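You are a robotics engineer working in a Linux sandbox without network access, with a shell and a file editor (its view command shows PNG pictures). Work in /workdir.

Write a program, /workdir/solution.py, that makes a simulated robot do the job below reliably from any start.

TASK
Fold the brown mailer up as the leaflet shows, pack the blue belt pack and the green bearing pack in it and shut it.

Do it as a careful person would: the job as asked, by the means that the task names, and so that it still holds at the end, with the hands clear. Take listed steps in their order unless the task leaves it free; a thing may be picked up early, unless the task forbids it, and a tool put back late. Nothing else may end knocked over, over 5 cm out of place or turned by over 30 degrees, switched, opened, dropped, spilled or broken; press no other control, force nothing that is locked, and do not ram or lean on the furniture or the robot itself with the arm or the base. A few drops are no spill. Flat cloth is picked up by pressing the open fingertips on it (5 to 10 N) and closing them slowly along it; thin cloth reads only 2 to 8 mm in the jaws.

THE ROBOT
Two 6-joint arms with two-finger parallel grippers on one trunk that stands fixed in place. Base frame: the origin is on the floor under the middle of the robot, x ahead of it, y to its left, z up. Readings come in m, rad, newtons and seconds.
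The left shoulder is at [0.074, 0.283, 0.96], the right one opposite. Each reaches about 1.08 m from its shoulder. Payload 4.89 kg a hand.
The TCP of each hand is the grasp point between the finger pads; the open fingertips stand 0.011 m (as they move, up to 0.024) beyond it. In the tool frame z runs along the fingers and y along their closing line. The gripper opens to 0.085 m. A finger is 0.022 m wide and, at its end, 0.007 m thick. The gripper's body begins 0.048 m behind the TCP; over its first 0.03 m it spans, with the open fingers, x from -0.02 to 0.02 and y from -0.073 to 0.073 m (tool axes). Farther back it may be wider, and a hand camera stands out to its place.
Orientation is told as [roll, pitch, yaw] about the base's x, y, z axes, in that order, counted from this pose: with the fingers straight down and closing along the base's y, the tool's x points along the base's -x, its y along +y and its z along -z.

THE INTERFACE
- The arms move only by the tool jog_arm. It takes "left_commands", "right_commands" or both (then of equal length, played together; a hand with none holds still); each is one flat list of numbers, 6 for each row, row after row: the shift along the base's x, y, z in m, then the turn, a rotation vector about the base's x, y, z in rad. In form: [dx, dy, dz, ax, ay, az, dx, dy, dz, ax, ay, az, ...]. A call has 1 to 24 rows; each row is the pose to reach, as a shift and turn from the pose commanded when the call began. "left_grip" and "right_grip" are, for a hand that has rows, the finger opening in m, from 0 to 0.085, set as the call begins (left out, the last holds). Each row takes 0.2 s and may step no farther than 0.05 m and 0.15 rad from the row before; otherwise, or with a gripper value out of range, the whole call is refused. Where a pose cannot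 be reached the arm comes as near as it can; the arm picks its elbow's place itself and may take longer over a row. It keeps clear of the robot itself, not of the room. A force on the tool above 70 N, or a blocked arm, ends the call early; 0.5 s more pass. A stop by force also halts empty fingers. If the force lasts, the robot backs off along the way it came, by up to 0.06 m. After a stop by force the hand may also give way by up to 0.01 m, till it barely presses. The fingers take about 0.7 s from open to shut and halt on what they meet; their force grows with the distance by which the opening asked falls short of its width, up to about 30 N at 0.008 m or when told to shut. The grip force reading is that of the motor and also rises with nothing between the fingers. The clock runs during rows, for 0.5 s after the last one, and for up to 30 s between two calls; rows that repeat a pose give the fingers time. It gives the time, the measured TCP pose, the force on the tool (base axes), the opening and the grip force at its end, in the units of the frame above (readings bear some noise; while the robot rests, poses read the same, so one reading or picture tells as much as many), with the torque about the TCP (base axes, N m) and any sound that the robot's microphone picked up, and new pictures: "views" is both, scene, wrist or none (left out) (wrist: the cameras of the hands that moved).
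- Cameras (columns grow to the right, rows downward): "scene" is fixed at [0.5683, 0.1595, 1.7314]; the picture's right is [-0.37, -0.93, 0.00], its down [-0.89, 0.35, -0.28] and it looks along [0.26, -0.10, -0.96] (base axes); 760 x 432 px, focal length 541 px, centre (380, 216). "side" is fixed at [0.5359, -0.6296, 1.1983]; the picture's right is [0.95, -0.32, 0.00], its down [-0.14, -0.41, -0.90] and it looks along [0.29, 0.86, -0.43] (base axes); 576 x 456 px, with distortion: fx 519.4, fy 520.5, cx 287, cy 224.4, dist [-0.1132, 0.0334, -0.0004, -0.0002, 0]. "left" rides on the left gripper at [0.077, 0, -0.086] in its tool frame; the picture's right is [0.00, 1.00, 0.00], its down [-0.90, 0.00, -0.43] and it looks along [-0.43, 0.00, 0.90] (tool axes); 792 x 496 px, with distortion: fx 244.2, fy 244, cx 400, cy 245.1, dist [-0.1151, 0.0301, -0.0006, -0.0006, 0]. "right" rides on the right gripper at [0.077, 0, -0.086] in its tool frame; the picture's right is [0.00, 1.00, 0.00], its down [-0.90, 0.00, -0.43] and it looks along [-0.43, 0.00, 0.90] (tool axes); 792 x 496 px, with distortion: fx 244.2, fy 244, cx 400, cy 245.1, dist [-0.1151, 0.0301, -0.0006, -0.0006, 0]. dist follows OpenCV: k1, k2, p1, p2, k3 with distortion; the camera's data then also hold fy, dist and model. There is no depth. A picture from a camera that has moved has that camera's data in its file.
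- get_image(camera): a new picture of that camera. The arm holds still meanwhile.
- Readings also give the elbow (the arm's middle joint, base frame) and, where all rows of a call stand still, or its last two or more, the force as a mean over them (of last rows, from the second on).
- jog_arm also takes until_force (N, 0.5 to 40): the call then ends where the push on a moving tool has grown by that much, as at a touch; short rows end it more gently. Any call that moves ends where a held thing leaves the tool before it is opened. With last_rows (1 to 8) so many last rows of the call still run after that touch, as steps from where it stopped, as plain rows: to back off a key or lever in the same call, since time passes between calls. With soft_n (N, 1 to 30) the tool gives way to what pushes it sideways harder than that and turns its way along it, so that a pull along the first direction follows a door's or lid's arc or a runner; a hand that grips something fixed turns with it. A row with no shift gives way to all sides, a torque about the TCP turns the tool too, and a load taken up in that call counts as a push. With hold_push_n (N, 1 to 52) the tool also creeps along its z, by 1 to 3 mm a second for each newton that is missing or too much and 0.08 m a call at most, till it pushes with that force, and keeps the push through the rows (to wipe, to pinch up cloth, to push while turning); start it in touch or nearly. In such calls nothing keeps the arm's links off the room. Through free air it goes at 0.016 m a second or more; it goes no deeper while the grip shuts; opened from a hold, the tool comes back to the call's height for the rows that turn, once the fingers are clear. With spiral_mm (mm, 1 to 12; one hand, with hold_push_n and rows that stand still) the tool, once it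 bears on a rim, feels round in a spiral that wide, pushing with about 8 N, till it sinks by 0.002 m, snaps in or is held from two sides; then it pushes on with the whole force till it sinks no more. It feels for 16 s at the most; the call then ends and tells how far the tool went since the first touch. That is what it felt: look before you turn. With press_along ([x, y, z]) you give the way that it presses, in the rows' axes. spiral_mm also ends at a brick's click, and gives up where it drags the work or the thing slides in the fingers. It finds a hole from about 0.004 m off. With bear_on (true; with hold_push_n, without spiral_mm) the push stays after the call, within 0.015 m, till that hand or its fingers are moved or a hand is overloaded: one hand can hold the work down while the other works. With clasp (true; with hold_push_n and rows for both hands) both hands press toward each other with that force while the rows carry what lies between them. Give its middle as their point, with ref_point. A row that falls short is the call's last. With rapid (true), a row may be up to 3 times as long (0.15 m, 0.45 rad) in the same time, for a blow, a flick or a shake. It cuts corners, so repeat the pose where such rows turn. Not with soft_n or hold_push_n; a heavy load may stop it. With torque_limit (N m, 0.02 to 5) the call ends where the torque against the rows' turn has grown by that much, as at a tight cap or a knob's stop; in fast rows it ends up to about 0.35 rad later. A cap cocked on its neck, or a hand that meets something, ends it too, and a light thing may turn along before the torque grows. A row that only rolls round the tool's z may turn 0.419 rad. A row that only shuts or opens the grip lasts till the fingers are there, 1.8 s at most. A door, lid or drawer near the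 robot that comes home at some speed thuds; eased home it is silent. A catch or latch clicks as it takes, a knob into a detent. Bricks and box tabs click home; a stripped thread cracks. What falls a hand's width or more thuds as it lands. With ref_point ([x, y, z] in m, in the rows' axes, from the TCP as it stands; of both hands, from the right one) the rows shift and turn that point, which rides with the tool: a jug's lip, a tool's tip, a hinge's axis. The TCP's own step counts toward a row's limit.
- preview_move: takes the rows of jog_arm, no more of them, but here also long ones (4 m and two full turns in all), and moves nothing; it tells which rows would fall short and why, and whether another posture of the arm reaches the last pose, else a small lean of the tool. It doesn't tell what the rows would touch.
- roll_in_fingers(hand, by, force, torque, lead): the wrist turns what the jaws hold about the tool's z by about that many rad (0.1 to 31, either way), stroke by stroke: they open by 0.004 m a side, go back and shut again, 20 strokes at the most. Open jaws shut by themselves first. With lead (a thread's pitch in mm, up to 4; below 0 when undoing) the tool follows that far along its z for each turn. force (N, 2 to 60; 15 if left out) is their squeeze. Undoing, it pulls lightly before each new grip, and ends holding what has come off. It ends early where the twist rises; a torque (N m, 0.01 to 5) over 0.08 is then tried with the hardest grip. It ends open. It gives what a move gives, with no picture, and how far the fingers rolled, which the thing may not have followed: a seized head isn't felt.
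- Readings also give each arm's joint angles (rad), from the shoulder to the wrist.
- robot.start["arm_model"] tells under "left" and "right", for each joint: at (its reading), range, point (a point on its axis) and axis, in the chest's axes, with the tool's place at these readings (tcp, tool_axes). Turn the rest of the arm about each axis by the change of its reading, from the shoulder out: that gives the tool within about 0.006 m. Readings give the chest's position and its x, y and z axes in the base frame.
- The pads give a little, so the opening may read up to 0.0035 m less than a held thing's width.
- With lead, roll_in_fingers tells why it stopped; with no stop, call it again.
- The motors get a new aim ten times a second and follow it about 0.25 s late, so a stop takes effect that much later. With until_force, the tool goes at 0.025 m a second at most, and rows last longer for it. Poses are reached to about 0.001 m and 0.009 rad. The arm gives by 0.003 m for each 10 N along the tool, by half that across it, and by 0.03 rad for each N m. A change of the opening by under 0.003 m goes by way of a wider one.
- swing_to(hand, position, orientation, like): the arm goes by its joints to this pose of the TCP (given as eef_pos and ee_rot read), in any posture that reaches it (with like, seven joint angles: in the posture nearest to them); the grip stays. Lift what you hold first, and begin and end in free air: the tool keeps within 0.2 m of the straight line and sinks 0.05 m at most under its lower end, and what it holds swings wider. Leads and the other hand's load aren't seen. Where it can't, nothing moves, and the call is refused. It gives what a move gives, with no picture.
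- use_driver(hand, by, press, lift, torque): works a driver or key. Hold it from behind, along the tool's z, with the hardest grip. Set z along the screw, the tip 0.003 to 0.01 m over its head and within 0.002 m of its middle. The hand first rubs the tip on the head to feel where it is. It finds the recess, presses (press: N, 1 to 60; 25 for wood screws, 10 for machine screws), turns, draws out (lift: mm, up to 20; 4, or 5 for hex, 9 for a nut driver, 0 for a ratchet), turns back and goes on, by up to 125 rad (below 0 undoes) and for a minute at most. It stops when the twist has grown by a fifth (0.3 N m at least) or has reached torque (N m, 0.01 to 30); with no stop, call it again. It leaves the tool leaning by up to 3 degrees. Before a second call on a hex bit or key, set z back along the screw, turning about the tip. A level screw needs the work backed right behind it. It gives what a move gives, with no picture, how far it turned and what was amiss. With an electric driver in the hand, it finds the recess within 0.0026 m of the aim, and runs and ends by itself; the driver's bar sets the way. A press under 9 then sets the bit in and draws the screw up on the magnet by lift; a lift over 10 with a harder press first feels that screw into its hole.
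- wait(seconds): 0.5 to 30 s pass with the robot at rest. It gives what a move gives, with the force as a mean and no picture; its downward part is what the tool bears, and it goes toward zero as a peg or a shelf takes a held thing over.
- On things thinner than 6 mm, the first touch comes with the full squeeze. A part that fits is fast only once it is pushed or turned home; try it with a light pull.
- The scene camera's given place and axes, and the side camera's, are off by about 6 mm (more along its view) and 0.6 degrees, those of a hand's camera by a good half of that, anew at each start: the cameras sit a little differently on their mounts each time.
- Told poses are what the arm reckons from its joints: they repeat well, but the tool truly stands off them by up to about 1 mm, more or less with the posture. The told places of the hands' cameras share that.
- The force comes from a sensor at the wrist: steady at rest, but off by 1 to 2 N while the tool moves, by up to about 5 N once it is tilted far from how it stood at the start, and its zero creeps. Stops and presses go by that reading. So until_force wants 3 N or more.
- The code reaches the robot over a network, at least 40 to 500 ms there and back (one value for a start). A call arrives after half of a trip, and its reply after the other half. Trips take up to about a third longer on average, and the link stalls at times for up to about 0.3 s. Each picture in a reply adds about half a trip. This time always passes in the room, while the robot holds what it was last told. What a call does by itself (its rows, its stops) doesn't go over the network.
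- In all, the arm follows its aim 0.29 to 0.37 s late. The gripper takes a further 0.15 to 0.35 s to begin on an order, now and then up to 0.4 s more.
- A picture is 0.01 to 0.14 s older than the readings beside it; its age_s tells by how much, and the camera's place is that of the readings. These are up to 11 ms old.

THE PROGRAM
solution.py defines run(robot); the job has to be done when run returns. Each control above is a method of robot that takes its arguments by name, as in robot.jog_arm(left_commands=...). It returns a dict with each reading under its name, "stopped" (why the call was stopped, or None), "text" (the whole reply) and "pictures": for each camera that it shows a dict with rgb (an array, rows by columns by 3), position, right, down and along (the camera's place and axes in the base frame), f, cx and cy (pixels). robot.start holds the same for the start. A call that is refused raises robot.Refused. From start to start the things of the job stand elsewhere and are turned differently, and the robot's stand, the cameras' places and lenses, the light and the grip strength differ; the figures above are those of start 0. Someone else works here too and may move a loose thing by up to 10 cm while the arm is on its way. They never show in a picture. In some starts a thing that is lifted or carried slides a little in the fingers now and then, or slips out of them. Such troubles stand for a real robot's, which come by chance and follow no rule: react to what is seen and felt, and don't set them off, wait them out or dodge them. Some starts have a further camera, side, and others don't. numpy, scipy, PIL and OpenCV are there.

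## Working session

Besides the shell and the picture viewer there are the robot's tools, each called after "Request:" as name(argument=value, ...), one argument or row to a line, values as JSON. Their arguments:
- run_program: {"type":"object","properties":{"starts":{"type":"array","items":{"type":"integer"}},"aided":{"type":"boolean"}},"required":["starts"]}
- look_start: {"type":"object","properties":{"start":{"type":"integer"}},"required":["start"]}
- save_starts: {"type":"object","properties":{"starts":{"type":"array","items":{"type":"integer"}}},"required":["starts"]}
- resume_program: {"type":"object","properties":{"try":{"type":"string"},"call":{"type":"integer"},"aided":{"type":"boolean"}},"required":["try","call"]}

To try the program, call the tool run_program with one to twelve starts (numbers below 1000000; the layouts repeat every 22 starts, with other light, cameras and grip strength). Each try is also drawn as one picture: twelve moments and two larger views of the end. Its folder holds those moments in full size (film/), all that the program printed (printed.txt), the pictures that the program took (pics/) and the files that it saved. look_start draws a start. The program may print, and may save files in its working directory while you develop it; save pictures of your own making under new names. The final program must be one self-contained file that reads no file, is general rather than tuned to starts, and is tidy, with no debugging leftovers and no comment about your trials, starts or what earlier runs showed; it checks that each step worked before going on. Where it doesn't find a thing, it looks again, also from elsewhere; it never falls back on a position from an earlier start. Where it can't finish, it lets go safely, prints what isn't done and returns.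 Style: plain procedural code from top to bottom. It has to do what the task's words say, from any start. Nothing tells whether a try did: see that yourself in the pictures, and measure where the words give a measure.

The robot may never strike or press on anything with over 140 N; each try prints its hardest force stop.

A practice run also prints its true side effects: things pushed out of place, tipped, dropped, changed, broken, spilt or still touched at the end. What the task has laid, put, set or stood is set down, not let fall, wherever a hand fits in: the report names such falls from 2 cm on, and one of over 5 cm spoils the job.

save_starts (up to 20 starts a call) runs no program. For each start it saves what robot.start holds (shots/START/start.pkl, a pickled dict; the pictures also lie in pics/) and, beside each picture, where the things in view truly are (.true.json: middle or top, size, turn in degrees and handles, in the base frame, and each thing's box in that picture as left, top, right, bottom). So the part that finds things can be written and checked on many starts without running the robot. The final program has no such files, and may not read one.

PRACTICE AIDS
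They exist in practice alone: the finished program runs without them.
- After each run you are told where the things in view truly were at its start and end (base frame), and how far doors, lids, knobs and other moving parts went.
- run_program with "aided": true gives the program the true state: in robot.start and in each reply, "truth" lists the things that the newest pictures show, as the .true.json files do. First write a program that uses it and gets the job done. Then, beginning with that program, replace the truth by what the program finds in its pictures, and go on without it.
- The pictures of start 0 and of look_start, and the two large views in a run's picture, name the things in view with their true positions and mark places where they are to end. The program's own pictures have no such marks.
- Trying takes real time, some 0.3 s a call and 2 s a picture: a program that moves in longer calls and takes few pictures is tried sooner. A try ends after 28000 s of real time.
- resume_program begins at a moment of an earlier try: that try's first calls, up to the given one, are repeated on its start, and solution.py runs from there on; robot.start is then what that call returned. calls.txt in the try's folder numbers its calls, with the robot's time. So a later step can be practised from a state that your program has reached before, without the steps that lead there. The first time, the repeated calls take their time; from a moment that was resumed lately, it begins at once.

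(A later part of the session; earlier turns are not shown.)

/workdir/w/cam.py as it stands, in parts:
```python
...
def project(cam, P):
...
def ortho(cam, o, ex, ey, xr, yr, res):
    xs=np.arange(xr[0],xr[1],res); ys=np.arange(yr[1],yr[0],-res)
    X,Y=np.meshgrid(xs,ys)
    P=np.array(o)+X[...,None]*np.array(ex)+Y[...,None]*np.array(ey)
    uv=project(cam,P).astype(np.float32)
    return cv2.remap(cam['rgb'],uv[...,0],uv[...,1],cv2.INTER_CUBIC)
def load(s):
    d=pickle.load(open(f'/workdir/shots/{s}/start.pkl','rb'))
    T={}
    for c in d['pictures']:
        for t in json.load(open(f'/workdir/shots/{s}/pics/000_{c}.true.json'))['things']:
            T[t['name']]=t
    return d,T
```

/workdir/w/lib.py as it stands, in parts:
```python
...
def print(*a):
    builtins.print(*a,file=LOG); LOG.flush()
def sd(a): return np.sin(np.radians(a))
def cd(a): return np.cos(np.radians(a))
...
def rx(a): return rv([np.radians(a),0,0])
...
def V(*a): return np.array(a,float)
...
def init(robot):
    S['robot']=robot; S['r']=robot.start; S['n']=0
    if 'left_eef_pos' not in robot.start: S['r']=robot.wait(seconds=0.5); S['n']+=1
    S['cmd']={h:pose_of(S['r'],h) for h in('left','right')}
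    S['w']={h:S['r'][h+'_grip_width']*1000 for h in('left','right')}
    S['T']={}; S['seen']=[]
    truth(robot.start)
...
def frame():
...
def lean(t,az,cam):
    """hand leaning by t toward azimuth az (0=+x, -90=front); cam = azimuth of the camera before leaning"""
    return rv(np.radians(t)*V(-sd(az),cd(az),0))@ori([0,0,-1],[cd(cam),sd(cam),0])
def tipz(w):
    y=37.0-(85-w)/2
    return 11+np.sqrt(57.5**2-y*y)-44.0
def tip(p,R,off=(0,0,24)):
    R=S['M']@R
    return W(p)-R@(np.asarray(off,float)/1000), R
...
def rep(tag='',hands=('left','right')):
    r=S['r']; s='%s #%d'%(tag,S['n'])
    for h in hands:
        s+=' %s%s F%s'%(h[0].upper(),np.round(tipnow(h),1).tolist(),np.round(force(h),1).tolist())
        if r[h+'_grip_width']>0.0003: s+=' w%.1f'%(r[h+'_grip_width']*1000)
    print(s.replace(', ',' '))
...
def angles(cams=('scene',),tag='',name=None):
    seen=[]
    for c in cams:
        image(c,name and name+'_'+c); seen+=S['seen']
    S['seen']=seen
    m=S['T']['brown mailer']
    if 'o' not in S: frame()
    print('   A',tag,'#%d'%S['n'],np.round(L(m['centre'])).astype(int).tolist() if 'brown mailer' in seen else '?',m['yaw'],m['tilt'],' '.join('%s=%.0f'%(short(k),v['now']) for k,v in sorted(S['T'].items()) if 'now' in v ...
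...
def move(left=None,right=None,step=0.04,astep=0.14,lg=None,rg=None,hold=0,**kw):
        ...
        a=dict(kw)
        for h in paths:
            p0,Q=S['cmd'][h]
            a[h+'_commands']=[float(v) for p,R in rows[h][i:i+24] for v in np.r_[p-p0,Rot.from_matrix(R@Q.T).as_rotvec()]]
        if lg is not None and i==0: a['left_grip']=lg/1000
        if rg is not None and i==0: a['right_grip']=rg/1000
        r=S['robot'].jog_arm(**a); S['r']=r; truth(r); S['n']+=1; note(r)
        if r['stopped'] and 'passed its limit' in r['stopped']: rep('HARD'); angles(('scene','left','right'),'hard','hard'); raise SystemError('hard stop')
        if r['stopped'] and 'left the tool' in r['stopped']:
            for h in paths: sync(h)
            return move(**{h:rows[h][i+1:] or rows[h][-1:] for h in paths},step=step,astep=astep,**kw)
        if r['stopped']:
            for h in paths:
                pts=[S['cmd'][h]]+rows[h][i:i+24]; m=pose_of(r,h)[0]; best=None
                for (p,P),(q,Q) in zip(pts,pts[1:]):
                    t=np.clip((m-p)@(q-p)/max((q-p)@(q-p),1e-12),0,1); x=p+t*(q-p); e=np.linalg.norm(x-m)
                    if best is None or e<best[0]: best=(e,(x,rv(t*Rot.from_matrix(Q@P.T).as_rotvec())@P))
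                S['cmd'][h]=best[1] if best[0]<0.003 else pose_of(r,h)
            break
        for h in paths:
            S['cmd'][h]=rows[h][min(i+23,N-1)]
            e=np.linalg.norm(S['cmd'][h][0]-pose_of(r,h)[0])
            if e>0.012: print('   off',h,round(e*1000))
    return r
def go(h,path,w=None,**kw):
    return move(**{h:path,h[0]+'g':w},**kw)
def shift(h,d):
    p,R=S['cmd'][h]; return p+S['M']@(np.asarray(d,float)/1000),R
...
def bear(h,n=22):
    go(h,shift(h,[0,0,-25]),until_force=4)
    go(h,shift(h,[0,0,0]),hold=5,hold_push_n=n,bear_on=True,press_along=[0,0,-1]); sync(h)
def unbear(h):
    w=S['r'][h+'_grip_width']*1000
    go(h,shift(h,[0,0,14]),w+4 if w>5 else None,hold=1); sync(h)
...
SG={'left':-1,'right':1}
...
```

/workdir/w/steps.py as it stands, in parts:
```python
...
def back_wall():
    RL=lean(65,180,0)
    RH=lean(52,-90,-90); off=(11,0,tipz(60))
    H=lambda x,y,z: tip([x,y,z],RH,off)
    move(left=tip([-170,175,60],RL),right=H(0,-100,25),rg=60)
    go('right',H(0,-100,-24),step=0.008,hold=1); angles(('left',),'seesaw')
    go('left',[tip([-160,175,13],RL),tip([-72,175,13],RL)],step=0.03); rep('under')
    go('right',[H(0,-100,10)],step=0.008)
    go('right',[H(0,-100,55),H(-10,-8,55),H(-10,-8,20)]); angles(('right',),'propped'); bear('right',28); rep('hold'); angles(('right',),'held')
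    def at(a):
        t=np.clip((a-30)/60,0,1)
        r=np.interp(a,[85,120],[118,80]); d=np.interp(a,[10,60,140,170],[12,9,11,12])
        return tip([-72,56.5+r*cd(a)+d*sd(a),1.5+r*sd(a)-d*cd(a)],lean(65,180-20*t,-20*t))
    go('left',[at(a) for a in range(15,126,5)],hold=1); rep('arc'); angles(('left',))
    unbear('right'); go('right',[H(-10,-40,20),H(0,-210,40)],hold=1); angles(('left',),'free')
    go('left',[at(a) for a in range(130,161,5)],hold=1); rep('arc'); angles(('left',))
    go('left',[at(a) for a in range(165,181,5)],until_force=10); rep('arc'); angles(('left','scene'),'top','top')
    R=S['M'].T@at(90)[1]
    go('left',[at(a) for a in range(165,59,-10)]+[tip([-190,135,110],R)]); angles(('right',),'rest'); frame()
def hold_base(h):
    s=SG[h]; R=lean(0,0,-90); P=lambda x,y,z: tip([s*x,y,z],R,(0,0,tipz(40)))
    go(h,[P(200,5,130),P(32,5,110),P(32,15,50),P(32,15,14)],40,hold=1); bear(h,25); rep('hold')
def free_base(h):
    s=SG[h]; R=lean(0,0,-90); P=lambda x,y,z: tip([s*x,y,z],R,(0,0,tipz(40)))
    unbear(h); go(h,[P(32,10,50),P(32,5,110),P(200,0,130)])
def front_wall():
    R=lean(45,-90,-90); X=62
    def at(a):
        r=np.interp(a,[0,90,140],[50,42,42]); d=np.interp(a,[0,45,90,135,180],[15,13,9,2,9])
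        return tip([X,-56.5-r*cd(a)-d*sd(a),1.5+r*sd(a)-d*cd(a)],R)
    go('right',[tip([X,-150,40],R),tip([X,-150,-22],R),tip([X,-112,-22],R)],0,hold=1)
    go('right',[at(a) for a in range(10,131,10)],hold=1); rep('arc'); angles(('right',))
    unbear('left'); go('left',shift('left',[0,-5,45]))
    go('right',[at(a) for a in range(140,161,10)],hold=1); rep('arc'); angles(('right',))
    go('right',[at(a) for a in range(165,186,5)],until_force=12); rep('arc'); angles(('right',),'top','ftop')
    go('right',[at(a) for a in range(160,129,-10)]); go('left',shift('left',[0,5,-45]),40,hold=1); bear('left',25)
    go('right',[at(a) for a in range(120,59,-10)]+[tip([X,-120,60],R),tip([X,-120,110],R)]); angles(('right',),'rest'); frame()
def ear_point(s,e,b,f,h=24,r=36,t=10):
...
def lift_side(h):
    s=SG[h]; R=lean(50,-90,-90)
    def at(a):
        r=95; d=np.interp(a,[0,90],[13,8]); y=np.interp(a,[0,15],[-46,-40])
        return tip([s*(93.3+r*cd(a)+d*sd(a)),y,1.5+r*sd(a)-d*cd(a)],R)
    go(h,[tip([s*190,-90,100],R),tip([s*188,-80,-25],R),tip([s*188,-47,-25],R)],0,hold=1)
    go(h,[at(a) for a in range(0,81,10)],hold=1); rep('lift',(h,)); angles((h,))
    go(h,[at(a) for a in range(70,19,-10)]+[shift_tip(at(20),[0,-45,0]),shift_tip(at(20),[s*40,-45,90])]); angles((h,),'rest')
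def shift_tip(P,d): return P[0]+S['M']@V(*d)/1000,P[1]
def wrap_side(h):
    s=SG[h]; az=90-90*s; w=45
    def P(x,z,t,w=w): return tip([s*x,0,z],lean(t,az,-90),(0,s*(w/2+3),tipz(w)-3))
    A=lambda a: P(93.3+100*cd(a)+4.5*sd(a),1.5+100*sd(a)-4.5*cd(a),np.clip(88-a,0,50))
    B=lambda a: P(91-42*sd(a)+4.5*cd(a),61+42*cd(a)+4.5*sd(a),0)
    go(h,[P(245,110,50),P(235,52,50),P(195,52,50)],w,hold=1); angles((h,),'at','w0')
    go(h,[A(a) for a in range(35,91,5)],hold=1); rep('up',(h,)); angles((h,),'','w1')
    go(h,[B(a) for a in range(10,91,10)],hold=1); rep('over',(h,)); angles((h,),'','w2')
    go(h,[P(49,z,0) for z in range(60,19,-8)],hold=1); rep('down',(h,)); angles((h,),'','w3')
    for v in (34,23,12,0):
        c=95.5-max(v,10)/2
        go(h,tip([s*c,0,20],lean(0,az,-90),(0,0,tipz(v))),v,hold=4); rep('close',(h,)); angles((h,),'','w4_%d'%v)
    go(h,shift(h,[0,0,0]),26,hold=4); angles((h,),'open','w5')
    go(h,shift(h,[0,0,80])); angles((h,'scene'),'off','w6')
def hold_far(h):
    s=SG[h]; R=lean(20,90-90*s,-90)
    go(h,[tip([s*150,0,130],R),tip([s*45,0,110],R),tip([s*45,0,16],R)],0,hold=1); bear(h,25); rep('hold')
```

```bash
cd /workdir && ./lg
```

```text
/workdir/runs/012_start7
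table #3 L[-153.0 71.5 -0.9] F[-0.2 0.4 0.8]
table #4 R[153.0 71.8 -1.2] F[-0.4 -0.0 0.4]
pulled #5 L[-148.0 66.6 -0.4] F[-0.7 0.1 -0.1] R[148.4 66.8 -1.3] F[1.4 -0.1 0.2]
   A  #8 [0, -2, 2] -90.0 0 
   A seesaw #11 [0, -2, 11] -90.0 20 
under #12 L[-71.7 175.1 13.6] F[-1.5 -1.0 -1.6] R[0.3 -93.6 -15.5] F[-0.0 -1.0 2.8] w60.1
   A propped #15 [0, -3, 9] -90.0 18 
hold #17 L[-71.9 174.5 12.6] F[-1.3 -1.5 -4.0] R[-10.4 -0.1 10.3] F[2.4 0.7 23.3] w61.2
   A held #18 [1, -2, 2] -90.0 0 bw=13 LW=33 l=4
arc #19 L[-72.2 18.8 73.2] F[-1.7 0.4 1.1] R[-10.3 -0.2 10.3] F[1.3 0.4 26.6] w61.6
   A  #20 [1, -2, 1] -90.0 0 bw=122 LW=18 l=4
   off right 12
   !!#22 heard: thud
   A free #23 [84, 11, -691] -116.0 57 
arc #24 L[-71.8 -15.4 39.6] F[-1.0 -1.5 -0.2] R[0.7 -204.2 49.5] F[-0.2 -0.5 2.2] w65.5
   A  #25 [84, 11, -691] -116.0 57 
arc #26 L[-72.6 -23.6 13.0] F[-1.1 -1.2 -0.8] R[0.8 -204.2 49.5] F[-0.2 -0.9 2.0] w65.5
   A top #28 [84, 11, -691] -116.0 57 
   A rest #30 [84, 11, -691] -116.0 57 
hold #33 L[-32.0 14.4 -0.6] F[0.2 -7.2 24.4] w41.7 R[19.6 -230.3 49.8] F[0.3 -0.9 2.3] w65.5
arc #35 L[-31.9 14.4 -0.6] F[0.6 -7.2 24.1] w41.7 R[63.0 -31.3 35.5] F[0.6 -0.4 1.9]
   A  #36 [0, 0, -691] -116.0 57 
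   off left 12
arc #39 L[-32.4 10.0 47.5] F[0.6 0.3 -0.1] w45.6 R[62.8 -18.5 21.3] F[0.4 0.1 2.3]
   A  #40 [0, 0, -691] -116.0 57 
arc #41 L[-32.4 10.0 47.5] F[0.5 -0.1 -0.1] w45.6 R[62.7 -13.1 7.0] F[0.2 -0.2 2.5]
   A top #42 [0, 0, -691] -116.0 57 
   A rest #48 [0, 0, -691] -116.0 57 
   !!#49 right hand out of reach, approached as far as the arm can: row 8 (row 8: joint 4 at its end (1 is at the shoulder); short by 0.016 m and 0.14 rad)
   off right 143
   off right 143
ear #50 R[87.4 -94.0 162.3] F[-0.1 -1.1 -0.5]
   A  #51 [0, 0, -691] -116.0 57 
   off right 143
   A rest #53 [0, 0, -691] -116.0 57 
   off right 144
   off right 143
ear #55 R[87.4 18.3 159.5] F[-0.0 -0.9 0.3]
   A  #56 [0, 0, -691] -116.0 57 
   off right 143
   A rest #58 [0, 0, -691] -116.0 57 
   off left 13
   A  #62 [0, 0, -691] -116.0 57 
   off right 143
   off right 144
   off right 108
hold #65 L[-200.5 0.1 131.0] F[0.7 0.2 -0.3] w46.4 R[59.3 2.4 95.1] F[-0.1 0.4 -1.0] w40.2
   !!#66 left hand out of reach, approached as far as the arm can: row 13 (row 13: the arm can't take that pose from this posture; short by 0.006 m and 0.105 rad)
   off left 150
   off left 151
ear #67 L[-115.1 -77.9 162.5] F[0.3 -0.5 1.2]
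   A  #68 [0, 0, -691] -116.0 57 
   off left 150
   A rest #70 [0, 0, -691] -116.0 57 
   off left 150
   off left 150
ear #72 L[-115.1 33.1 159.7] F[0.0 -0.1 -0.1]
   A  #73 [0, 0, -691] -116.0 57 
   off left 149
   A rest #75 [0, 0, -691] -116.0 57 
   off left 150
   off left 150
lift #77 L[-174.0 -36.8 231.4] F[-0.9 0.8 -3.6]
   A  #78 [0, 0, -691] -116.0 57 
   off left 150
   A rest #80 [0, 0, -691] -116.0 57 
   off right 15
   A  #84 [0, 0, -691] -116.0 57 
hold #87 L[-282.0 -82.0 251.0] F[-0.8 0.2 -3.5] R[45.7 -0.2 -0.0] F[4.4 -4.9 24.0]
   off left 150
   A at #89 [0, 0, -691] -116.0 57 
   off left 150
up #90 L[-179.2 2.5 238.5] F[-0.2 -0.1 -0.1] w45.2
   A  #91 [0, 0, -691] -116.0 57 
   off left 151
over #92 L[-130.3 2.9 202.6] F[0.8 -0.9 0.7] w45.2
   A  #93 [0, 0, -691] -116.0 57 
   off left 150
down #94 L[-130.2 3.3 156.6] F[1.1 -0.2 0.6] w45.2
   A  #95 [0, 0, -691] -116.0 57 
   off left 150
close #96 L[-134.2 2.6 159.7] F[0.9 0.1 0.7] w33.9
   A  #97 [0, 0, -691] -116.0 57 
   off left 150
close #98 L[-139.6 2.8 159.8] F[1.0 0.3 0.3] w23.0
   A  #99 [0, 0, -691] -116.0 57 
   off left 150
close #100 L[-144.8 2.7 159.5] F[0.9 -0.2 0.3] w12.1
   A  #101 [0, 0, -691] -116.0 57 
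   off left 150
close #102 L[-145.8 2.8 159.4] F[0.6 0.3 0.1]
   A  #103 [0, 0, -691] -116.0 57 
   off left 150
   A open #105 [0, 0, -691] -116.0 57 
   off left 149
   A off #108 [0, 0, -691] -116.0 57 
```

```bash
cd /workdir && python3 - <<'EOF'
s=open('w/lib.py').read()
s=s.replace("""        if r['stopped'] and 'left the tool'""","""        if 'out of reach' in r['text'] or 'thud' in r['text']: rep('BAD'); raise SystemError('reach or thud')
        if r['stopped'] and 'left the tool'""")
s=s.replace("if e>0.012: print('   off'","if e>0.02: print('   off'")
open('w/lib.py','w').write(s)
s=open('w/steps.py').read()
a=s.index("    go('left',[at(a) for a in range(15,126,5)]"); b=s.index("    go('left',[at(a) for a in range(165,181,5)]")
s=s[:a]+'''    go('left',[at(a) for a in list(range(20,111,10))+[100,90,80,70,60,50]],hold=1); rep('arc'); angles(('left',))
    RS=lean(0,0,0); Q=lambda z: tip([188,12,z],RS,(0,0,tipz(50)))
    unbear('right'); go('right',[H(-10,-15,60),Q(90),Q(14)],50,hold=1); bear('right',28); angles(('left',),'side')
    go('left',[at(a) for a in range(60,161,10)],hold=1); rep('arc'); angles(('left',))
'''+s[b:]
s=s.replace("""[tip([-190,135,110],R)]); angles(('right',),'rest'); frame()""","""[tip([-190,135,110],R)]); unbear('right'); go('right',Q(120)); angles(('right',),'rest'); frame()""")
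s=s.replace("""    unbear('left'); go('left',shift('left',[0,-5,45]))
""","")
s=s.replace("""    go('right',[at(a) for a in range(160,129,-10)]); go('left',shift('left',[0,5,-45]),40,hold=1); bear('left',25)
    go('right',[at(a) for a in range(120,59,-10)]""","""    go('right',[at(a) for a in range(165,59,-15)]""")
s=s.replace("go('right',[tip([X,-150,40],R),tip([X,-150,-22],R)","go('right',[tip([150,-150,100],R),tip([X,-150,40],R),tip([X,-150,-22],R)")
s=s.replace("P(32,15,50),P(32,15,14)","P(32,17,50),P(32,17,14)")
open('w/steps.py','w').write(s)
EOF
./mk
```

```text
(no output)
```

Request:
run_program(
  starts=[7],
  aided=true,
)

```text
start 7: the program ran to its end; ended at 179 s after 108 calls; force stops 0; side effects: mailer is still touched; picture: runs/013_start7/film.png
truly, at the start (base frame, m): brown mailer middle [0.751, 0.106, 0.741], turned -95.0 degrees; blue belt pack middle [0.933, 0.372, 0.748], turned -41.0 degrees; brown mailer inside top [0.755, 0.106, 0.743], turned -95.0 degrees; green bearing pack middle [0.914, -0.151, 0.748], turned 3.0 degrees; brown mailer right inner wall middle [0.735, -0.08, 0.741], turned to 0.0 degrees (shut 90.0, open 0.0); brown mailer left front ear middle [0.677, 0.228, 0.741], turned to -0.0 degrees (shut 90.0, open 0.0); green cloth middle [0.738, -0.399, 0.755], its own corners [[0.784, -0.355, 0.741], [0.672, -0.386, 0.741], [0.655, -0.457, 0.741], [0.863, -0.426, 0.741]], 30% lying open; brown mailer right front ear middle [0.657, -0.001, 0.741], turned to -0.0 degrees (shut 90.0, open 0.0); brown mailer right wall top middle [0.738, -0.048, 0.741], turned to 0.0 degrees (shut 90.0, open 0.0); brown mailer left inner wall middle [0.767, 0.292, 0.741], turned to 0.0 degrees (shut 90.0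, open 0.0); brown mailer left wall top middle [0.764, 0.261, 0.741], turned to 0.0 degrees (shut 90.0, open 0.0); brown mailer left outer wall middle [0.761, 0.228, 0.741], turned to -0.0 degrees (shut 90.0, open 0.0); brown mailer right outer wall middle [0.74, -0.016, 0.741], turned to -0.0 degrees (shut 90.0, open 0.0); purple dusting nozzle middle [0.902, -0.305, 0.779], turned -90.0 degrees; brown mailer front wall middle [0.666, 0.114, 0.741], turned to 0.0 degrees (shut 90.0, open 0.0); brown mailer right back ear middle [0.825, -0.015, 0.741], turned to 0.0 degrees (shut 90.0, open 0.0)
truly, at the end (base frame, m): brown mailer middle [0.629, 0.093, 0.741], turned -85.0 degrees; blue belt pack middle [0.933, 0.372, 0.748], turned -41.0 degrees; brown mailer inside top [0.633, 0.093, 0.743], turned -85.0 degrees; green bearing pack middle [0.914, -0.151, 0.748], turned 3.0 degrees; brown mailer left inner wall middle [0.619, 0.214, 0.814], turned to 50.5 degrees (shut 90.0, open 0.0); brown mailer right front ear middle [0.591, -0.005, 0.777], turned to 81.1 degrees (shut 90.0, open 0.0); brown mailer right back ear middle [0.684, 0.003, 0.777], turned to 81.2 degrees (shut 90.0, open 0.0); brown mailer right outer wall middle [0.64, -0.029, 0.742], turned to 0.1 degrees (shut 90.0, open 0.0); brown mailer front wall middle [0.56, 0.087, 0.767], turned to 64.2 degrees (shut 90.0, open 0.0); brown mailer back wall middle [0.698, 0.099, 0.768], turned to 64.1 degrees (shut 90.0, open 0.0); brown mailer left wall top middle [0.617, 0.227, 0.786], turned to 24.3 degrees (shut 90.0, open 0.0); brown mailer left lid wing middle [0.713, 0.198, 0.85], turned to 43.9 degrees (shut 90.0, open 0.0); brown mailer left front ear middle [0.575, 0.181, 0.777], turned to 83.2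 degrees (shut 90.0, open 0.0); brown mailer left back ear middle [0.667, 0.189, 0.777], turned to 82.6 degrees (shut 90.0, open 0.0); brown mailer right wall top middle [0.643, -0.062, 0.742], turned to -0.6 degrees (shut 90.0, open 0.0); brown mailer left outer wall middle [0.619, 0.206, 0.762], turned to 45.5 degrees (shut 90.0, open 0.0)
truly, parts that move: brown mailer right inner wall turns from 90 (shut) to 0 (open) degrees: 0 at the start, 0 to 0.9 on the way, 0.6 at the end; brown mailer left front ear turns from 90 (shut) to 0 (open) degrees: -0 at the start, -17.8 to 160.6 on the way, 83.2 at the end; brown mailer right front ear turns from 90 (shut) to 0 (open) degrees: -0 at the start, -17.8 to 156.6 on the way, 81.1 at the end; brown mailer right wall top turns from 90 (shut) to 0 (open) degrees: 0 at the start, -0.8 to 0.1 on the way, -0.6 at the end; brown mailer left inner wall turns from 90 (shut) to 0 (open) degrees: 0 at the start, 0 to 98 on the way, 50.5 at the end; brown mailer left wall top turns from 90 (shut) to 0 (open) degrees: 0 at the start, 0 to 51.4 on the way, 24.3 at the end; brown mailer left outer wall turns from 90 (shut) to 0 (open) degrees: -0 at the start, -0 to 97.8 on the way, 45.5 at the end; brown mailer right outer wall turns from 90 (shut) to 0 (open) degrees: -0 at the start, -0.6 to 1.2 on the way, 0.1 at the end
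```

```bash
cd /workdir && ./lg
```

```text
/workdir/runs/013_start7
table #3 L[-152.8 71.4 -0.6] F[-0.1 -0.1 0.8]
table #4 R[153.5 71.6 -1.5] F[-0.3 -0.0 0.5]
pulled #5 L[-148.0 66.6 -0.4] F[-1.0 0.3 -0.1] R[148.6 67.0 -1.2] F[1.2 -0.2 0.1]
   A  #8 [0, -2, 2] -90.0 0 
   A seesaw #11 [0, -2, 11] -90.0 19 
under #12 L[-71.4 174.9 12.7] F[-1.2 -1.0 -1.5] R[0.4 -93.5 -15.1] F[-0.0 -1.0 2.8] w60.1
   A propped #15 [1, -3, 9] -90.0 18 
hold #17 L[-71.9 174.1 12.6] F[-1.0 -1.4 -4.1] R[-9.7 -0.2 10.3] F[2.7 1.4 23.7] w61.2
   A held #18 [1, -2, 2] -90.0 0 bw=13 LW=33 l=4
arc #19 L[-71.9 139.2 85.8] F[-2.4 -0.7 -1.2] R[-10.1 -0.5 10.1] F[3.5 0.4 27.8] w62.0
   A  #20 [1, -2, 1] -90.0 0 bw=59 LW=22 l=2
   A side #25 [8, -15, 4] -87.0 1 bw=51 LW=19 l=2
arc #26 L[-72.4 -11.1 46.8] F[0.9 9.3 22.0] R[188.2 12.8 1.4] F[2.7 -3.9 27.5] w51.5
   A  #27 [8, -16, 2] -87.0 0 bw=142 lbe=-9 LW=20 rbe=-8 RW=-2
arc #28 L[-72.2 -12.8 45.6] F[-0.8 1.5 5.9] R[188.2 12.9 1.4] F[3.5 -3.9 28.2] w51.9
   A top #30 [8, -16, 2] -87.0 0 bw=144 lbe=-19 LW=19 rbe=-19 RW=-2
   A rest #34 [8, -16, 1] -87.0 0 lbe=-5 LW=18 rbe=-5 RW=-2
hold #37 L[-31.2 16.0 1.7] F[0.5 -6.5 25.2] w41.7 R[181.5 17.7 121.2] F[-0.0 -0.1 0.2] w56.2
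arc #39 L[-31.2 16.7 1.7] F[0.9 -4.7 23.7] w41.7 R[62.3 -32.8 37.7] F[-0.5 -2.7 4.9]
   A  #40 [1, 1, 1] -86.0 0 bw=74 fw=125 lbe=-5 LW=17 rbe=-5
arc #41 L[-30.9 16.8 1.6] F[-0.6 -3.5 25.7] w42.1 R[62.3 -22.9 28.5] F[1.9 -10.0 14.9]
   A  #42 [1, 1, 1] -86.0 0 bw=74 fw=142 lbe=-5 lfe=-14 LW=17 rbe=-5 rfe=-14
arc #43 L[-31.0 17.1 1.7] F[0.2 -3.0 23.3] w41.7 R[62.0 -22.1 28.9] F[-0.3 -6.5 5.0]
   A top #44 [0, 1, 1] -86.0 0 bw=74 fw=142 lbe=-5 lfe=-18 LW=17 rbe=-5 rfe=-18
   A rest #46 [0, 2, 1] -86.0 0 bw=74 fw=78 lbe=-5 lfe=-9 LW=17 rbe=-5 rfe=-9
ear #48 R[59.3 -37.3 26.7] F[-0.5 -0.1 -0.1]
   A  #49 [0, 0, 1] -86.0 0 bw=74 fw=72 lbe=-5 lfe=-9 LW=17 rbe=-5 rfe=157
   A rest #51 [1, 0, 1] -86.0 0 bw=74 fw=71 lbe=-5 lfe=-9 LW=17 rfe=81
ear #53 R[60.2 45.1 27.1] F[0.1 -1.5 0.0]
   A  #54 [0, 2, 1] -85.0 0 bw=70 fw=71 lbe=-5 lfe=-9 rbe=156 rfe=81 RW=79
   A rest #56 [0, 2, 1] -85.0 0 bw=70 fw=71 lbe=-5 lfe=-9 LW=17 rbe=81 rfe=81 RW=48
   A  #60 [0, 2, 1] -85.0 0 lbe=-5 lfe=-9 LW=17 rbe=81 rfe=81 RW=48
hold #63 L[-199.6 3.5 131.1] F[0.7 0.2 0.0] w45.2 R[31.4 20.6 1.2] F[1.2 -6.0 24.5] w41.7
ear #65 L[-60.1 -44.5 31.7] F[-1.2 0.5 -0.7]
   A  #66 [0, 0, 1] -85.0 0 bw=70 fw=68 lbe=-5 lfe=161 rbe=81 rfe=81 RW=48
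   A rest #68 [0, 0, 1] -85.0 0 bw=70 fw=68 lbe=-5 lfe=83 rbe=81 rfe=81 RW=48
ear #70 L[-59.7 44.5 31.6] F[-0.5 -0.4 -0.4]
   A  #71 [0, 0, 1] -85.0 0 bw=69 fw=68 lbe=159 lfe=83 LW=80 rbe=81 rfe=81 RW=48
   A rest #73 [0, 0, 1] -85.0 0 bw=68 fw=68 lbe=83 lfe=83 LW=44 rbe=81 rfe=81 RW=48
lift #75 L[-117.7 -39.4 93.9] F[-1.2 0.7 -3.5]
   A  #76 [0, 0, 1] -85.0 0 bw=68 fw=68 lbe=85 lfe=85 liw=4 low=80 lwt=5 rbe=81 rfe=81 RW=48
   A rest #78 [0, 0, 1] -85.0 0 bw=68 fw=68 lbe=83 lfe=83 low=38 rbe=81 rfe=81 RW=48
   A  #82 [0, 0, 1] -85.0 0 lbe=83 lfe=83 low=37 rbe=81 rfe=81 RW=48
hold #85 L[-225.7 -86.5 112.7] F[-0.2 0.6 -4.1] R[44.8 0.3 1.8] F[2.0 -7.2 25.0]
   A at #87 [0, 1, 1] -85.0 0 bw=68 fw=68 low=37 rbe=81 rfe=81 RW=48
up #88 L[-122.8 0.1 98.8] F[-1.0 -0.2 -0.9] w44.5
   A  #89 [0, 1, 1] -85.0 0 bw=68 fw=68 lbe=90 lfe=90 liw=4 LW=44 low=90 lwt=5 rbe=81 rfe=81
over #90 L[-74.0 0.2 63.8] F[-0.0 -0.5 2.8] w44.9
   A  #91 [0, 1, 1] -85.0 0 bw=68 fw=68 lbe=116 lfe=116 liw=29 LW=44 low=98 lwt=51 rbe=81 rfe=81
down #92 L[-76.0 1.5 23.8] F[-6.1 0.9 12.2] w53.8
   A  #93 [0, 1, 1] -85.0 0 bw=64 fw=64 lbe=96 lfe=96 liw=97 LW=44 low=89 lwt=15 rbe=81 rfe=81
close #94 L[-79.7 0.9 23.1] F[-4.0 1.0 4.6] w48.0
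   A  #95 [0, 1, 1] -85.0 0 bw=64 fw=64 lbe=95 lfe=95 liw=91 LW=44 low=89 lwt=22 rbe=81 rfe=81
close #96 L[-83.8 0.8 23.0] F[0.6 2.2 1.7] w46.8
   A  #97 [0, 1, 1] -85.0 0 bw=64 fw=64 lbe=87 lfe=87 liw=91 LW=44 low=86 lwt=24 rbe=81 rfe=81
   !!#98 stopped in row 4 (left hand): the held thing left the tool; the commanded pose is now the measured one
close #99 L[-89.0 0.1 24.5] F[-0.0 -0.2 9.2] w37.4
   A  #100 [-1, 1, 1] -85.0 0 bw=64 fw=64 lbe=87 lfe=87 liw=84 LW=44 low=86 lwt=30 rbe=81 rfe=81
close #101 L[-89.1 0.2 24.5] F[2.6 -0.9 11.2] w37.4
   A  #102 [-1, 1, 1] -85.0 0 bw=64 fw=64 lbe=87 lfe=87 liw=84 LW=44 low=86 lwt=30 rbe=81 rfe=81
   A open #104 [-1, 1, 1] -85.0 0 bw=64 fw=64 lbe=88 lfe=88 liw=84 LW=44 low=86 lwt=30 rbe=81 rfe=81
   !!#105 stopped in row 2 (left hand): the held thing left the tool; the commanded pose is now the measured one
   A off #108 [-1, 1, 1] -85.0 0 bw=64 fw=64 lbe=83 lfe=83 liw=50 LW=44 low=46 lwt=24 rbe=81 rfe=81
```

```bash
cd /workdir/runs/013_start7 && python3 -c "
import cv2,numpy as np
a=[cv2.imread(f)[100:440,170:630] for f in ['w0_left.png','w1_left.png','w2_left.png','w3_left.png','w4_23_left.png','w6_left.png']]
cv2.imwrite('/tmp/m.png',np.vstack([np.hstack(a[:3]),np.hstack(a[3:])]))"
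```

```text
(no output)
```

View /tmp/m.png

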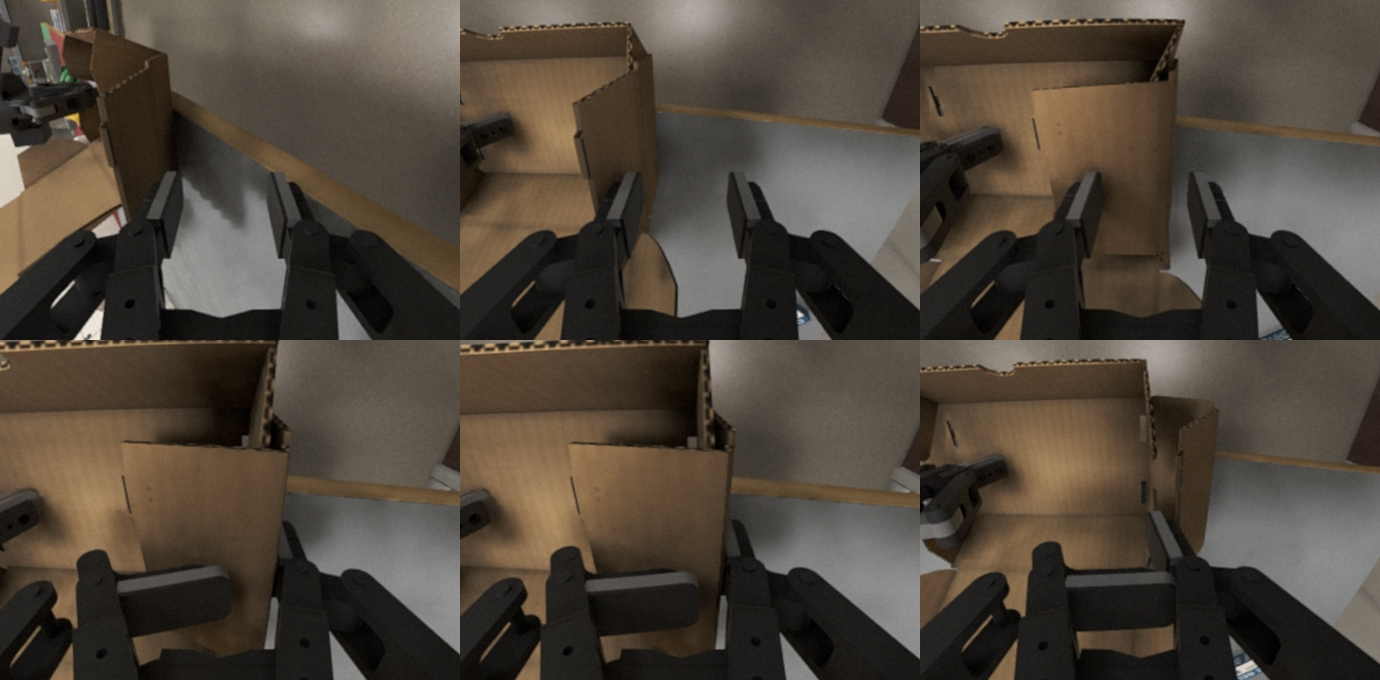

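```bash
cd /workdir
cat w/cam.py; cat runs/013_start7/pics/009_left.json | head -c 900; python3 - <<'EOF'
import sys; sys.path.insert(0,'/workdir/w')
import json,cv2,numpy as np
from cam import *
for n in ('009_left','010_right'):
    c=json.load(open('/workdir/runs/013_start7/pics/%s.json'%n)); c['rgb']=cv2.imread('/workdir/runs/013_start7/pics/%s.png'%n)
    print(c.keys())
EOF
```

```text
import numpy as np, cv2, pickle, json
def project(cam, P):
    P=np.asarray(P,float)
    d=P-np.array(cam['position'])
    x=d@np.array(cam['right']); y=d@np.array(cam['down']); z=d@np.array(cam['along'])
    z=np.where(z<1e-4,1e-4,z)
    x=x/z;y=y/z
    if cam.get('dist') is not None:
        k1,k2,p1,p2,k3=cam['dist']
        r2=x*x+y*y
        g=1+k1*r2+k2*r2*r2+k3*r2**3
        x,y=x*g+2*p1*x*y+p2*(r2+2*x*x), y*g+p1*(r2+2*y*y)+2*p2*x*y
    return np.stack([cam['f']*x+cam['cx'],cam.get('fy',cam['f'])*y+cam['cy']],-1)
def ortho(cam, o, ex, ey, xr, yr, res):
    xs=np.arange(xr[0],xr[1],res); ys=np.arange(yr[1],yr[0],-res)
    X,Y=np.meshgrid(xs,ys)
    P=np.array(o)+X[...,None]*np.array(ex)+Y[...,None]*np.array(ey)
    uv=project(cam,P).astype(np.float32)
    return cv2.remap(cam['rgb'],uv[...,0],uv[...,1],cv2.INTER_CUBIC)
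def load(s):
    d=pickle.load(open(f'/workdir/shots/{s}/start.pkl','rb'))
    T={}
    for c in d['pictures']:
        for t in json.load(open(f'/workdir/shots/{s}/pics/000_{c}.true.json'))['things']:
            T[t['name']]=t
    return d,T
{"position": [0.6349, 0.2504, 0.9504], "right": [-0.001, 1.0, -0.002], "down": [0.9, 0.0018, 0.4358], "along": [0.4358, -0.0014, -0.9], "f": 244.2, "cx": 400.0, "cy": 245.1, "fy": 244.0, "dist": [-0.1151, 0.0301, -0.0006, -0.0006, 0], "model": "radial", "age_s": 0.025}dict_keys(['position', 'right', 'down', 'along', 'f', 'cx', 'cy', 'fy', 'dist', 'model', 'age_s', 'rgb'])
dict_keys(['position', 'right', 'down', 'along', 'f', 'cx', 'cy', 'fy', 'dist', 'model', 'age_s', 'rgb'])
```

```bash
cd /workdir && python3 - <<'EOF'
import sys; sys.path.insert(0,'/workdir/w')
import json,cv2,numpy as np
from cam import *
out=[]
for n,xr in (('009_left',(-.165,-.065)),('010_right',(.065,.165))):
    c=json.load(open('/workdir/runs/013_start7/pics/%s.json'%n)); c['rgb']=cv2.imread('/workdir/runs/013_start7/pics/%s.png'%n)
    im=ortho(c,[0.640,0.10,0.743],[0,-1,0],[1,0,0],xr,(-.125,-.045),0.00015)
    for k in range(-200,200,10):
        u=int((k/1000-xr[0])/0.00015)
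        if 0<=u<im.shape[1]: cv2.line(im,(u,0),(u,8),(0,255,255)); cv2.putText(im,str(k),(u,20),0,.35,(0,255,255))
        v=int((-.045-k/1000)/0.00015)
        if 0<=v<im.shape[0]: cv2.line(im,(0,v),(8,v),(0,255,255)); cv2.putText(im,str(k),(10,v),0,.35,(0,255,255))
    out.append(im[:530,:660])
cv2.imwrite('/tmp/m.png',np.hstack(out))
EOF
```

```text
(no output)
```

View /tmp/m.png

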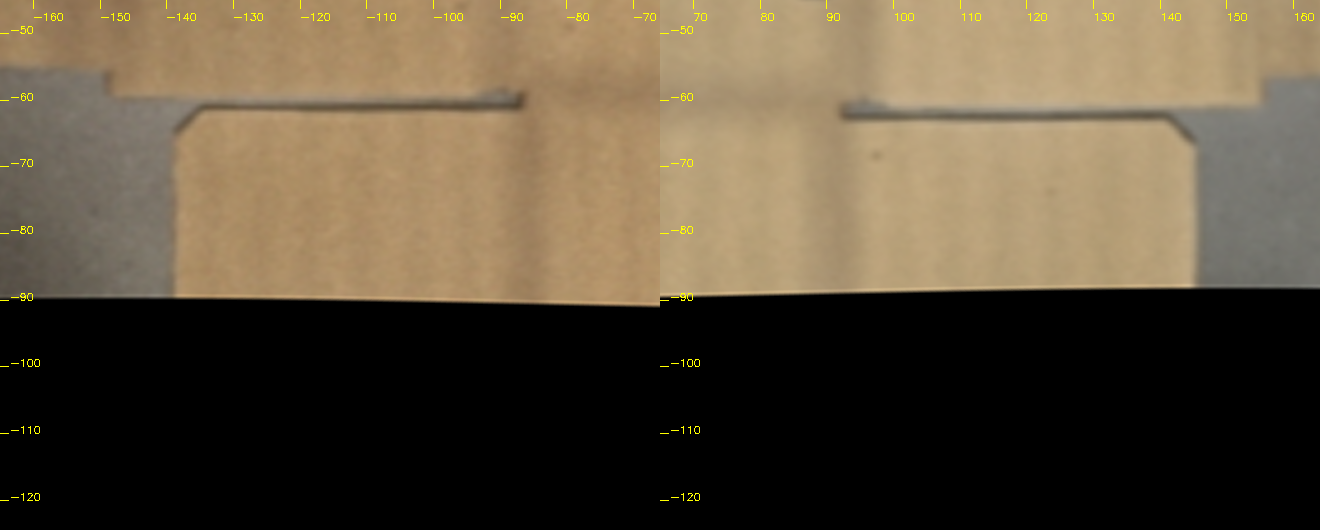

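```bash
cd /workdir && python3 - <<'EOF'
import sys; sys.path.insert(0,'/workdir/w')
import json,cv2,numpy as np
from cam import *
best=[]
for s in range(22):
    d,T=load(s); m=T['brown mailer']; a=np.radians(m['yaw']); ex=np.array([np.cos(a),np.sin(a),0]); ey=np.array([-np.sin(a),np.cos(a),0]); o=np.array(m['centre'][:2]+[0.743])
    for h in('left','right'):
        c=d['pictures'][h]
        for sx in(-1,1):
          for sy in (-1,1):
            P=[o+ex*sx*x+ey*sy*y for x,y in((.08,.05),(.15,.05),(.15,.125),(.08,.125))]
            uv=project(c,P)
            if (uv[:,1]>5).all() and (uv[:,1]<270).all() and (abs(uv[:,0]-400)<380).all(): best.append((cv2.contourArea(uv.astype(np.float32)),s,h,sx,sy))
best.sort(reverse=True); print(best[:4]); out=[]
for _,s,h,sx,sy in best[:2]:
    d,T=load(s); m=T['brown mailer']; a=np.radians(m['yaw']); ex=np.array([np.cos(a),np.sin(a),0]); ey=np.array([-np.sin(a),np.cos(a),0]); o=np.array(m['centre'][:2]+[0.743])
    im=ortho(d['pictures'][h],o,ex*sx,ey*sy,(.065,.165),(.045,.125),0.00015)[...,::-1].copy()
    for k in range(40,200,10):
        u=int((k/1000-.065)/0.00015); cv2.line(im,(u,0),(u,8),(0,255,255)); cv2.putText(im,str(k),(u,20),0,.35,(0,255,255))
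        v=int((.125-k/1000)/0.00015); cv2.line(im,(0,v),(8,v),(0,255,255)); cv2.putText(im,str(k),(10,v),0,.35,(0,255,255))
    out.append(im[:530,:660])
cv2.imwrite('/tmp/m.png',np.hstack(out))
EOF
```

```text
[(3072.716781420866, 13, 'left', -1, -1), (2940.0809509376995, 13, 'left', 1, -1), (2824.888764256728, 5, 'left', 1, -1), (2768.7482537106844, 15, 'left', -1, -1)]
```

View /tmp/m.png

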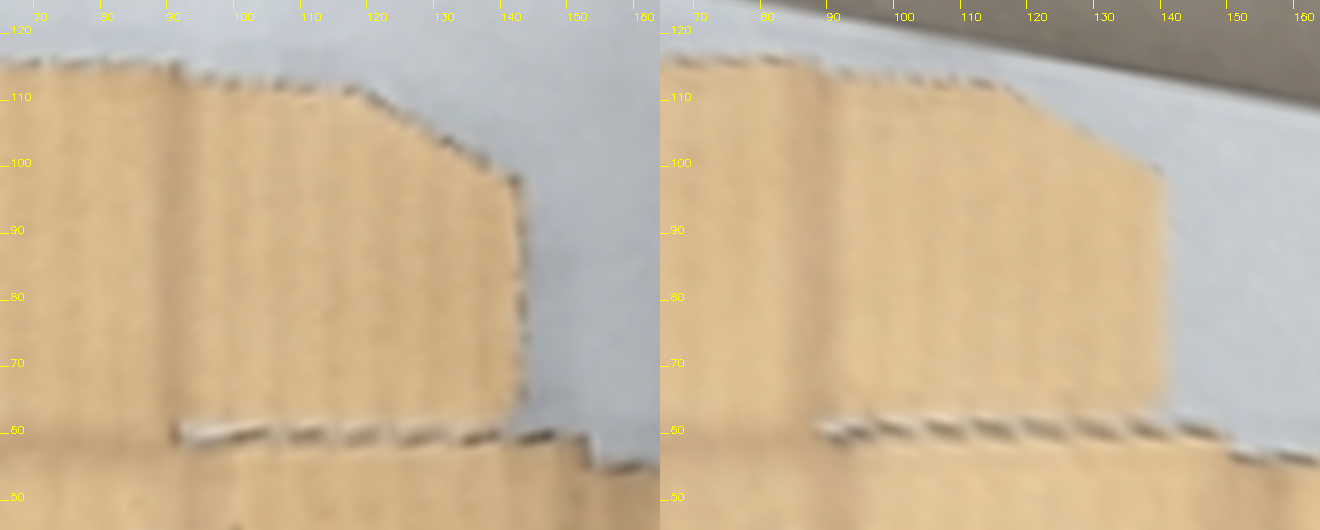

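```bash
cd /workdir
python3 - <<'EOF'
s=open('w/steps.py').read()
a=s.index("def wrap_side"); b=s.index("def hold_far")
s=s[:a]+'''def right_walls(h):
    s=SG[h]; az=90-90*s
    for e in (1,-1):
        R=rx(-e*20)@lean(45,az,-90)
        P=lambda x,y,z: tip([s*x,e*y,z],R)
        go(h,[P(180,100,110),P(150,100,50),P(76,100,42)],0,hold=1)
        go(h,[P(76,66,42)],step=0.012,hold=1); rep('right',(h,)); angles((h,))
        go(h,[P(76,100,42),P(150,100,50),P(180,100,110)]); angles((h,),'rest')
def vee(a,r):
    k=min(0.62*a,45+0.25*a); c=V(93.3-6.8*sd(k),59.5+6.8*cd(k))
    return c+r*V(-sd(a),cd(a)),V(cd(a),sd(a))
def wrap_side(h):
    s=SG[h]; az=90-90*s; w=59
    def P(x,z,t): return tip([s*x,0,z],lean(t,az,-90),(0,s*(w/2+3),tipz(w)-3))
    A=lambda a: P(93.3+102*cd(a)+4.5*sd(a),1.5+102*sd(a)-4.5*cd(a),48)
    def B(a):
        p,n=vee(a,38); return P(*(p+4.5*n),np.interp(a,[60,90],[48,42]))
    def C(a):
        p,n=vee(a,36); p=p+1.5*n; q=V(95.3,24); d=q-p; v=np.linalg.norm(d); c=(p+q)/2
        return tip([s*c[0],0,c[1]],lean(np.degrees(np.arctan2(-d[1],d[0])),az,-90),(0,0,tipz(v))),v
    go(h,[P(245,120,48),P(235,62,48),P(200,62,48)],w,hold=1)
    go(h,[A(a) for a in range(40,91,10)]+[B(a) for a in range(10,61,10)],hold=1); rep('60',(h,)); angles((h,),'','w1')
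    go(h,[B(a) for a in range(70,91,10)],hold=1); rep('over',(h,)); angles((h,),'','w2')
    for a in range(100,181,10):
        p,v=C(a); go(h,p); go(h,p,v,hold=2); rep('C%d'%a,(h,)); angles((h,),'','w3_%d'%a)
    go(h,shift(h,[0,0,0]),0,hold=3); rep('shut',(h,)); angles((h,),'','w4')
    go(h,shift(h,[0,0,-6]),step=0.002,hold=1); rep('drag',(h,)); angles((h,),'','w5')
    go(h,shift(h,[0,0,0]),26,hold=4); angles((h,),'open','w6')
'''+s[b:]
open('w/steps.py','w').write(s)
EOF
cat > w/r.py <<'EOF'
def run(robot):
    init(robot); angles(('left','right')); frame()
    right_walls('left'); lift_side('left'); free_base('right'); angles(('left','right')); frame(); hold_far('right'); wrap_side('left')
EOF
./mk
```

```text
(no output)
```

Request:
resume_program(
  try="013_start7",
  call=73,
  aided=true,
)

```text
start 7: the program ran to its end; ended at 208 s after 63 calls; force stops 0; side effects: mailer is still touched; mailer left inner is still touched; mailer right front ear is still touched; mailer right back ear is still touched; picture: runs/014_start7/film.png
truly, at the start (base frame, m): brown mailer middle [0.751, 0.106, 0.741], turned -95.0 degrees; blue belt pack middle [0.933, 0.372, 0.748], turned -41.0 degrees; brown mailer inside top [0.755, 0.106, 0.743], turned -95.0 degrees; green bearing pack middle [0.914, -0.151, 0.748], turned 3.0 degrees; brown mailer right inner wall middle [0.735, -0.08, 0.741], turned to 0.0 degrees (shut 90.0, open 0.0); brown mailer left front ear middle [0.677, 0.228, 0.741], turned to -0.0 degrees (shut 90.0, open 0.0); green cloth middle [0.738, -0.399, 0.755], its own corners [[0.784, -0.355, 0.741], [0.672, -0.386, 0.741], [0.655, -0.457, 0.741], [0.863, -0.426, 0.741]], 30% lying open; brown mailer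 right front ear middle [0.657, -0.001, 0.741], turned to -0.0 degrees (shut 90.0, open 0.0); brown mailer right wall top middle [0.738, -0.048, 0.741], turned to 0.0 degrees (shut 90.0, open 0.0); brown mailer left inner wall middle [0.767, 0.292, 0.741], turned to 0.0 degrees (shut 90.0, open 0.0); brown mailer left wall top middle [0.764, 0.261, 0.741], turned to 0.0 degrees (shut 90.0, open 0.0); brown mailer left outer wall middle [0.761, 0.228, 0.741], turned to -0.0 degrees (shut 90.0, open 0.0); brown mailer right outer wall middle [0.74, -0.016, 0.741], turned to -0.0 degrees (shut 90.0, open 0.0); purple dusting nozzle middle [0.902, -0.305, 0.779], turned -90.0 degrees; brown mailer front wall middle [0.666, 0.114, 0.741], turned to 0.0 degrees (shut 90.0, open 0.0); brown mailer right back ear middle [0.825, -0.015, 0.741], turned to 0.0 degrees (shut 90.0, open 0.0)
truly, at the end (base frame, m): brown mailer middle [0.629, 0.094, 0.741], turned -85.0 degrees; blue belt pack middle [0.933, 0.372, 0.748], turned -41.0 degrees; brown mailer inside top [0.633, 0.095, 0.743], turned -85.0 degrees; green bearing pack middle [0.914, -0.151, 0.748], turned 3.0 degrees; brown mailer left inner wall middle [0.622, 0.171, 0.778], turned to 110.0 degrees (shut 90.0, open 0.0); brown mailer left wall top middle [0.621, 0.185, 0.802], turned to 45.6 degrees (shut 90.0, open 0.0); brown mailer left outer wall middle [0.621, 0.188, 0.771], turned to 89.3 degrees (shut 90.0, open 0.0); brown mailer left front ear middle [0.584, 0.181, 0.774], turned to 89.3 degrees (shut 90.0, open 0.0); brown mailer left back ear middle [0.659, 0.188, 0.774], turned to 89.3 degrees (shut 90.0, open 0.0); brown mailer right back ear middle [0.676, 0.003, 0.773], turned to 78.4 degrees (shut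 90.0, open 0.0); brown mailer right front ear middle [0.6, -0.004, 0.773], turned to 77.7 degrees (shut 90.0, open 0.0); brown mailer right outer wall middle [0.641, -0.028, 0.742], turned to 0.1 degrees (shut 90.0, open 0.0); brown mailer back wall middle [0.692, 0.1, 0.77], turned to 78.4 degrees (shut 90.0, open 0.0); brown mailer front wall middle [0.567, 0.088, 0.77], turned to 78.5 degrees (shut 90.0, open 0.0); brown mailer left lid wing middle [0.686, 0.197, 0.856], turned to 44.9 degrees (shut 90.0, open 0.0); brown mailer right wall top middle [0.644, -0.06, 0.742], turned to -0.6 degrees (shut 90.0, open 0.0)
truly, parts that move: brown mailer right inner wall turns from 90 (shut) to 0 (open) degrees: 0 at the start, 0 to 0.9 on the way, 0.6 at the end; brown mailer left front ear turns from 90 (shut) to 0 (open) degrees: -0 at the start, -17.8 to 160.6 on the way, 89.3 at the end; brown mailer right front ear turns from 90 (shut) to 0 (open) degrees: -0 at the start, -17.8 to 156.6 on the way, 77.7 at the end; brown mailer right wall top turns from 90 (shut) to 0 (open) degrees: 0 at the start, -0.8 to 0.1 on the way, -0.6 at the end; brown mailer left inner wall turns from 90 (shut) to 0 (open) degrees: 0 at the start, 0 to 115.4 on the way, 110 at the end; brown mailer left wall top turns from 90 (shut) to 0 (open) degrees: 0 at the start, 0 to 62.7 on the way, 45.6 at the end; brown mailer left outer wall turns from 90 (shut) to 0 (open) degrees: -0 at the start, -0 to 93.8 on the way, 89.3 at the end; brown mailer right outer wall turns from 90 (shut) to 0 (open) degrees: -0 at the start, -0.6 to 1.2 on the way, 0.1 at the end
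```

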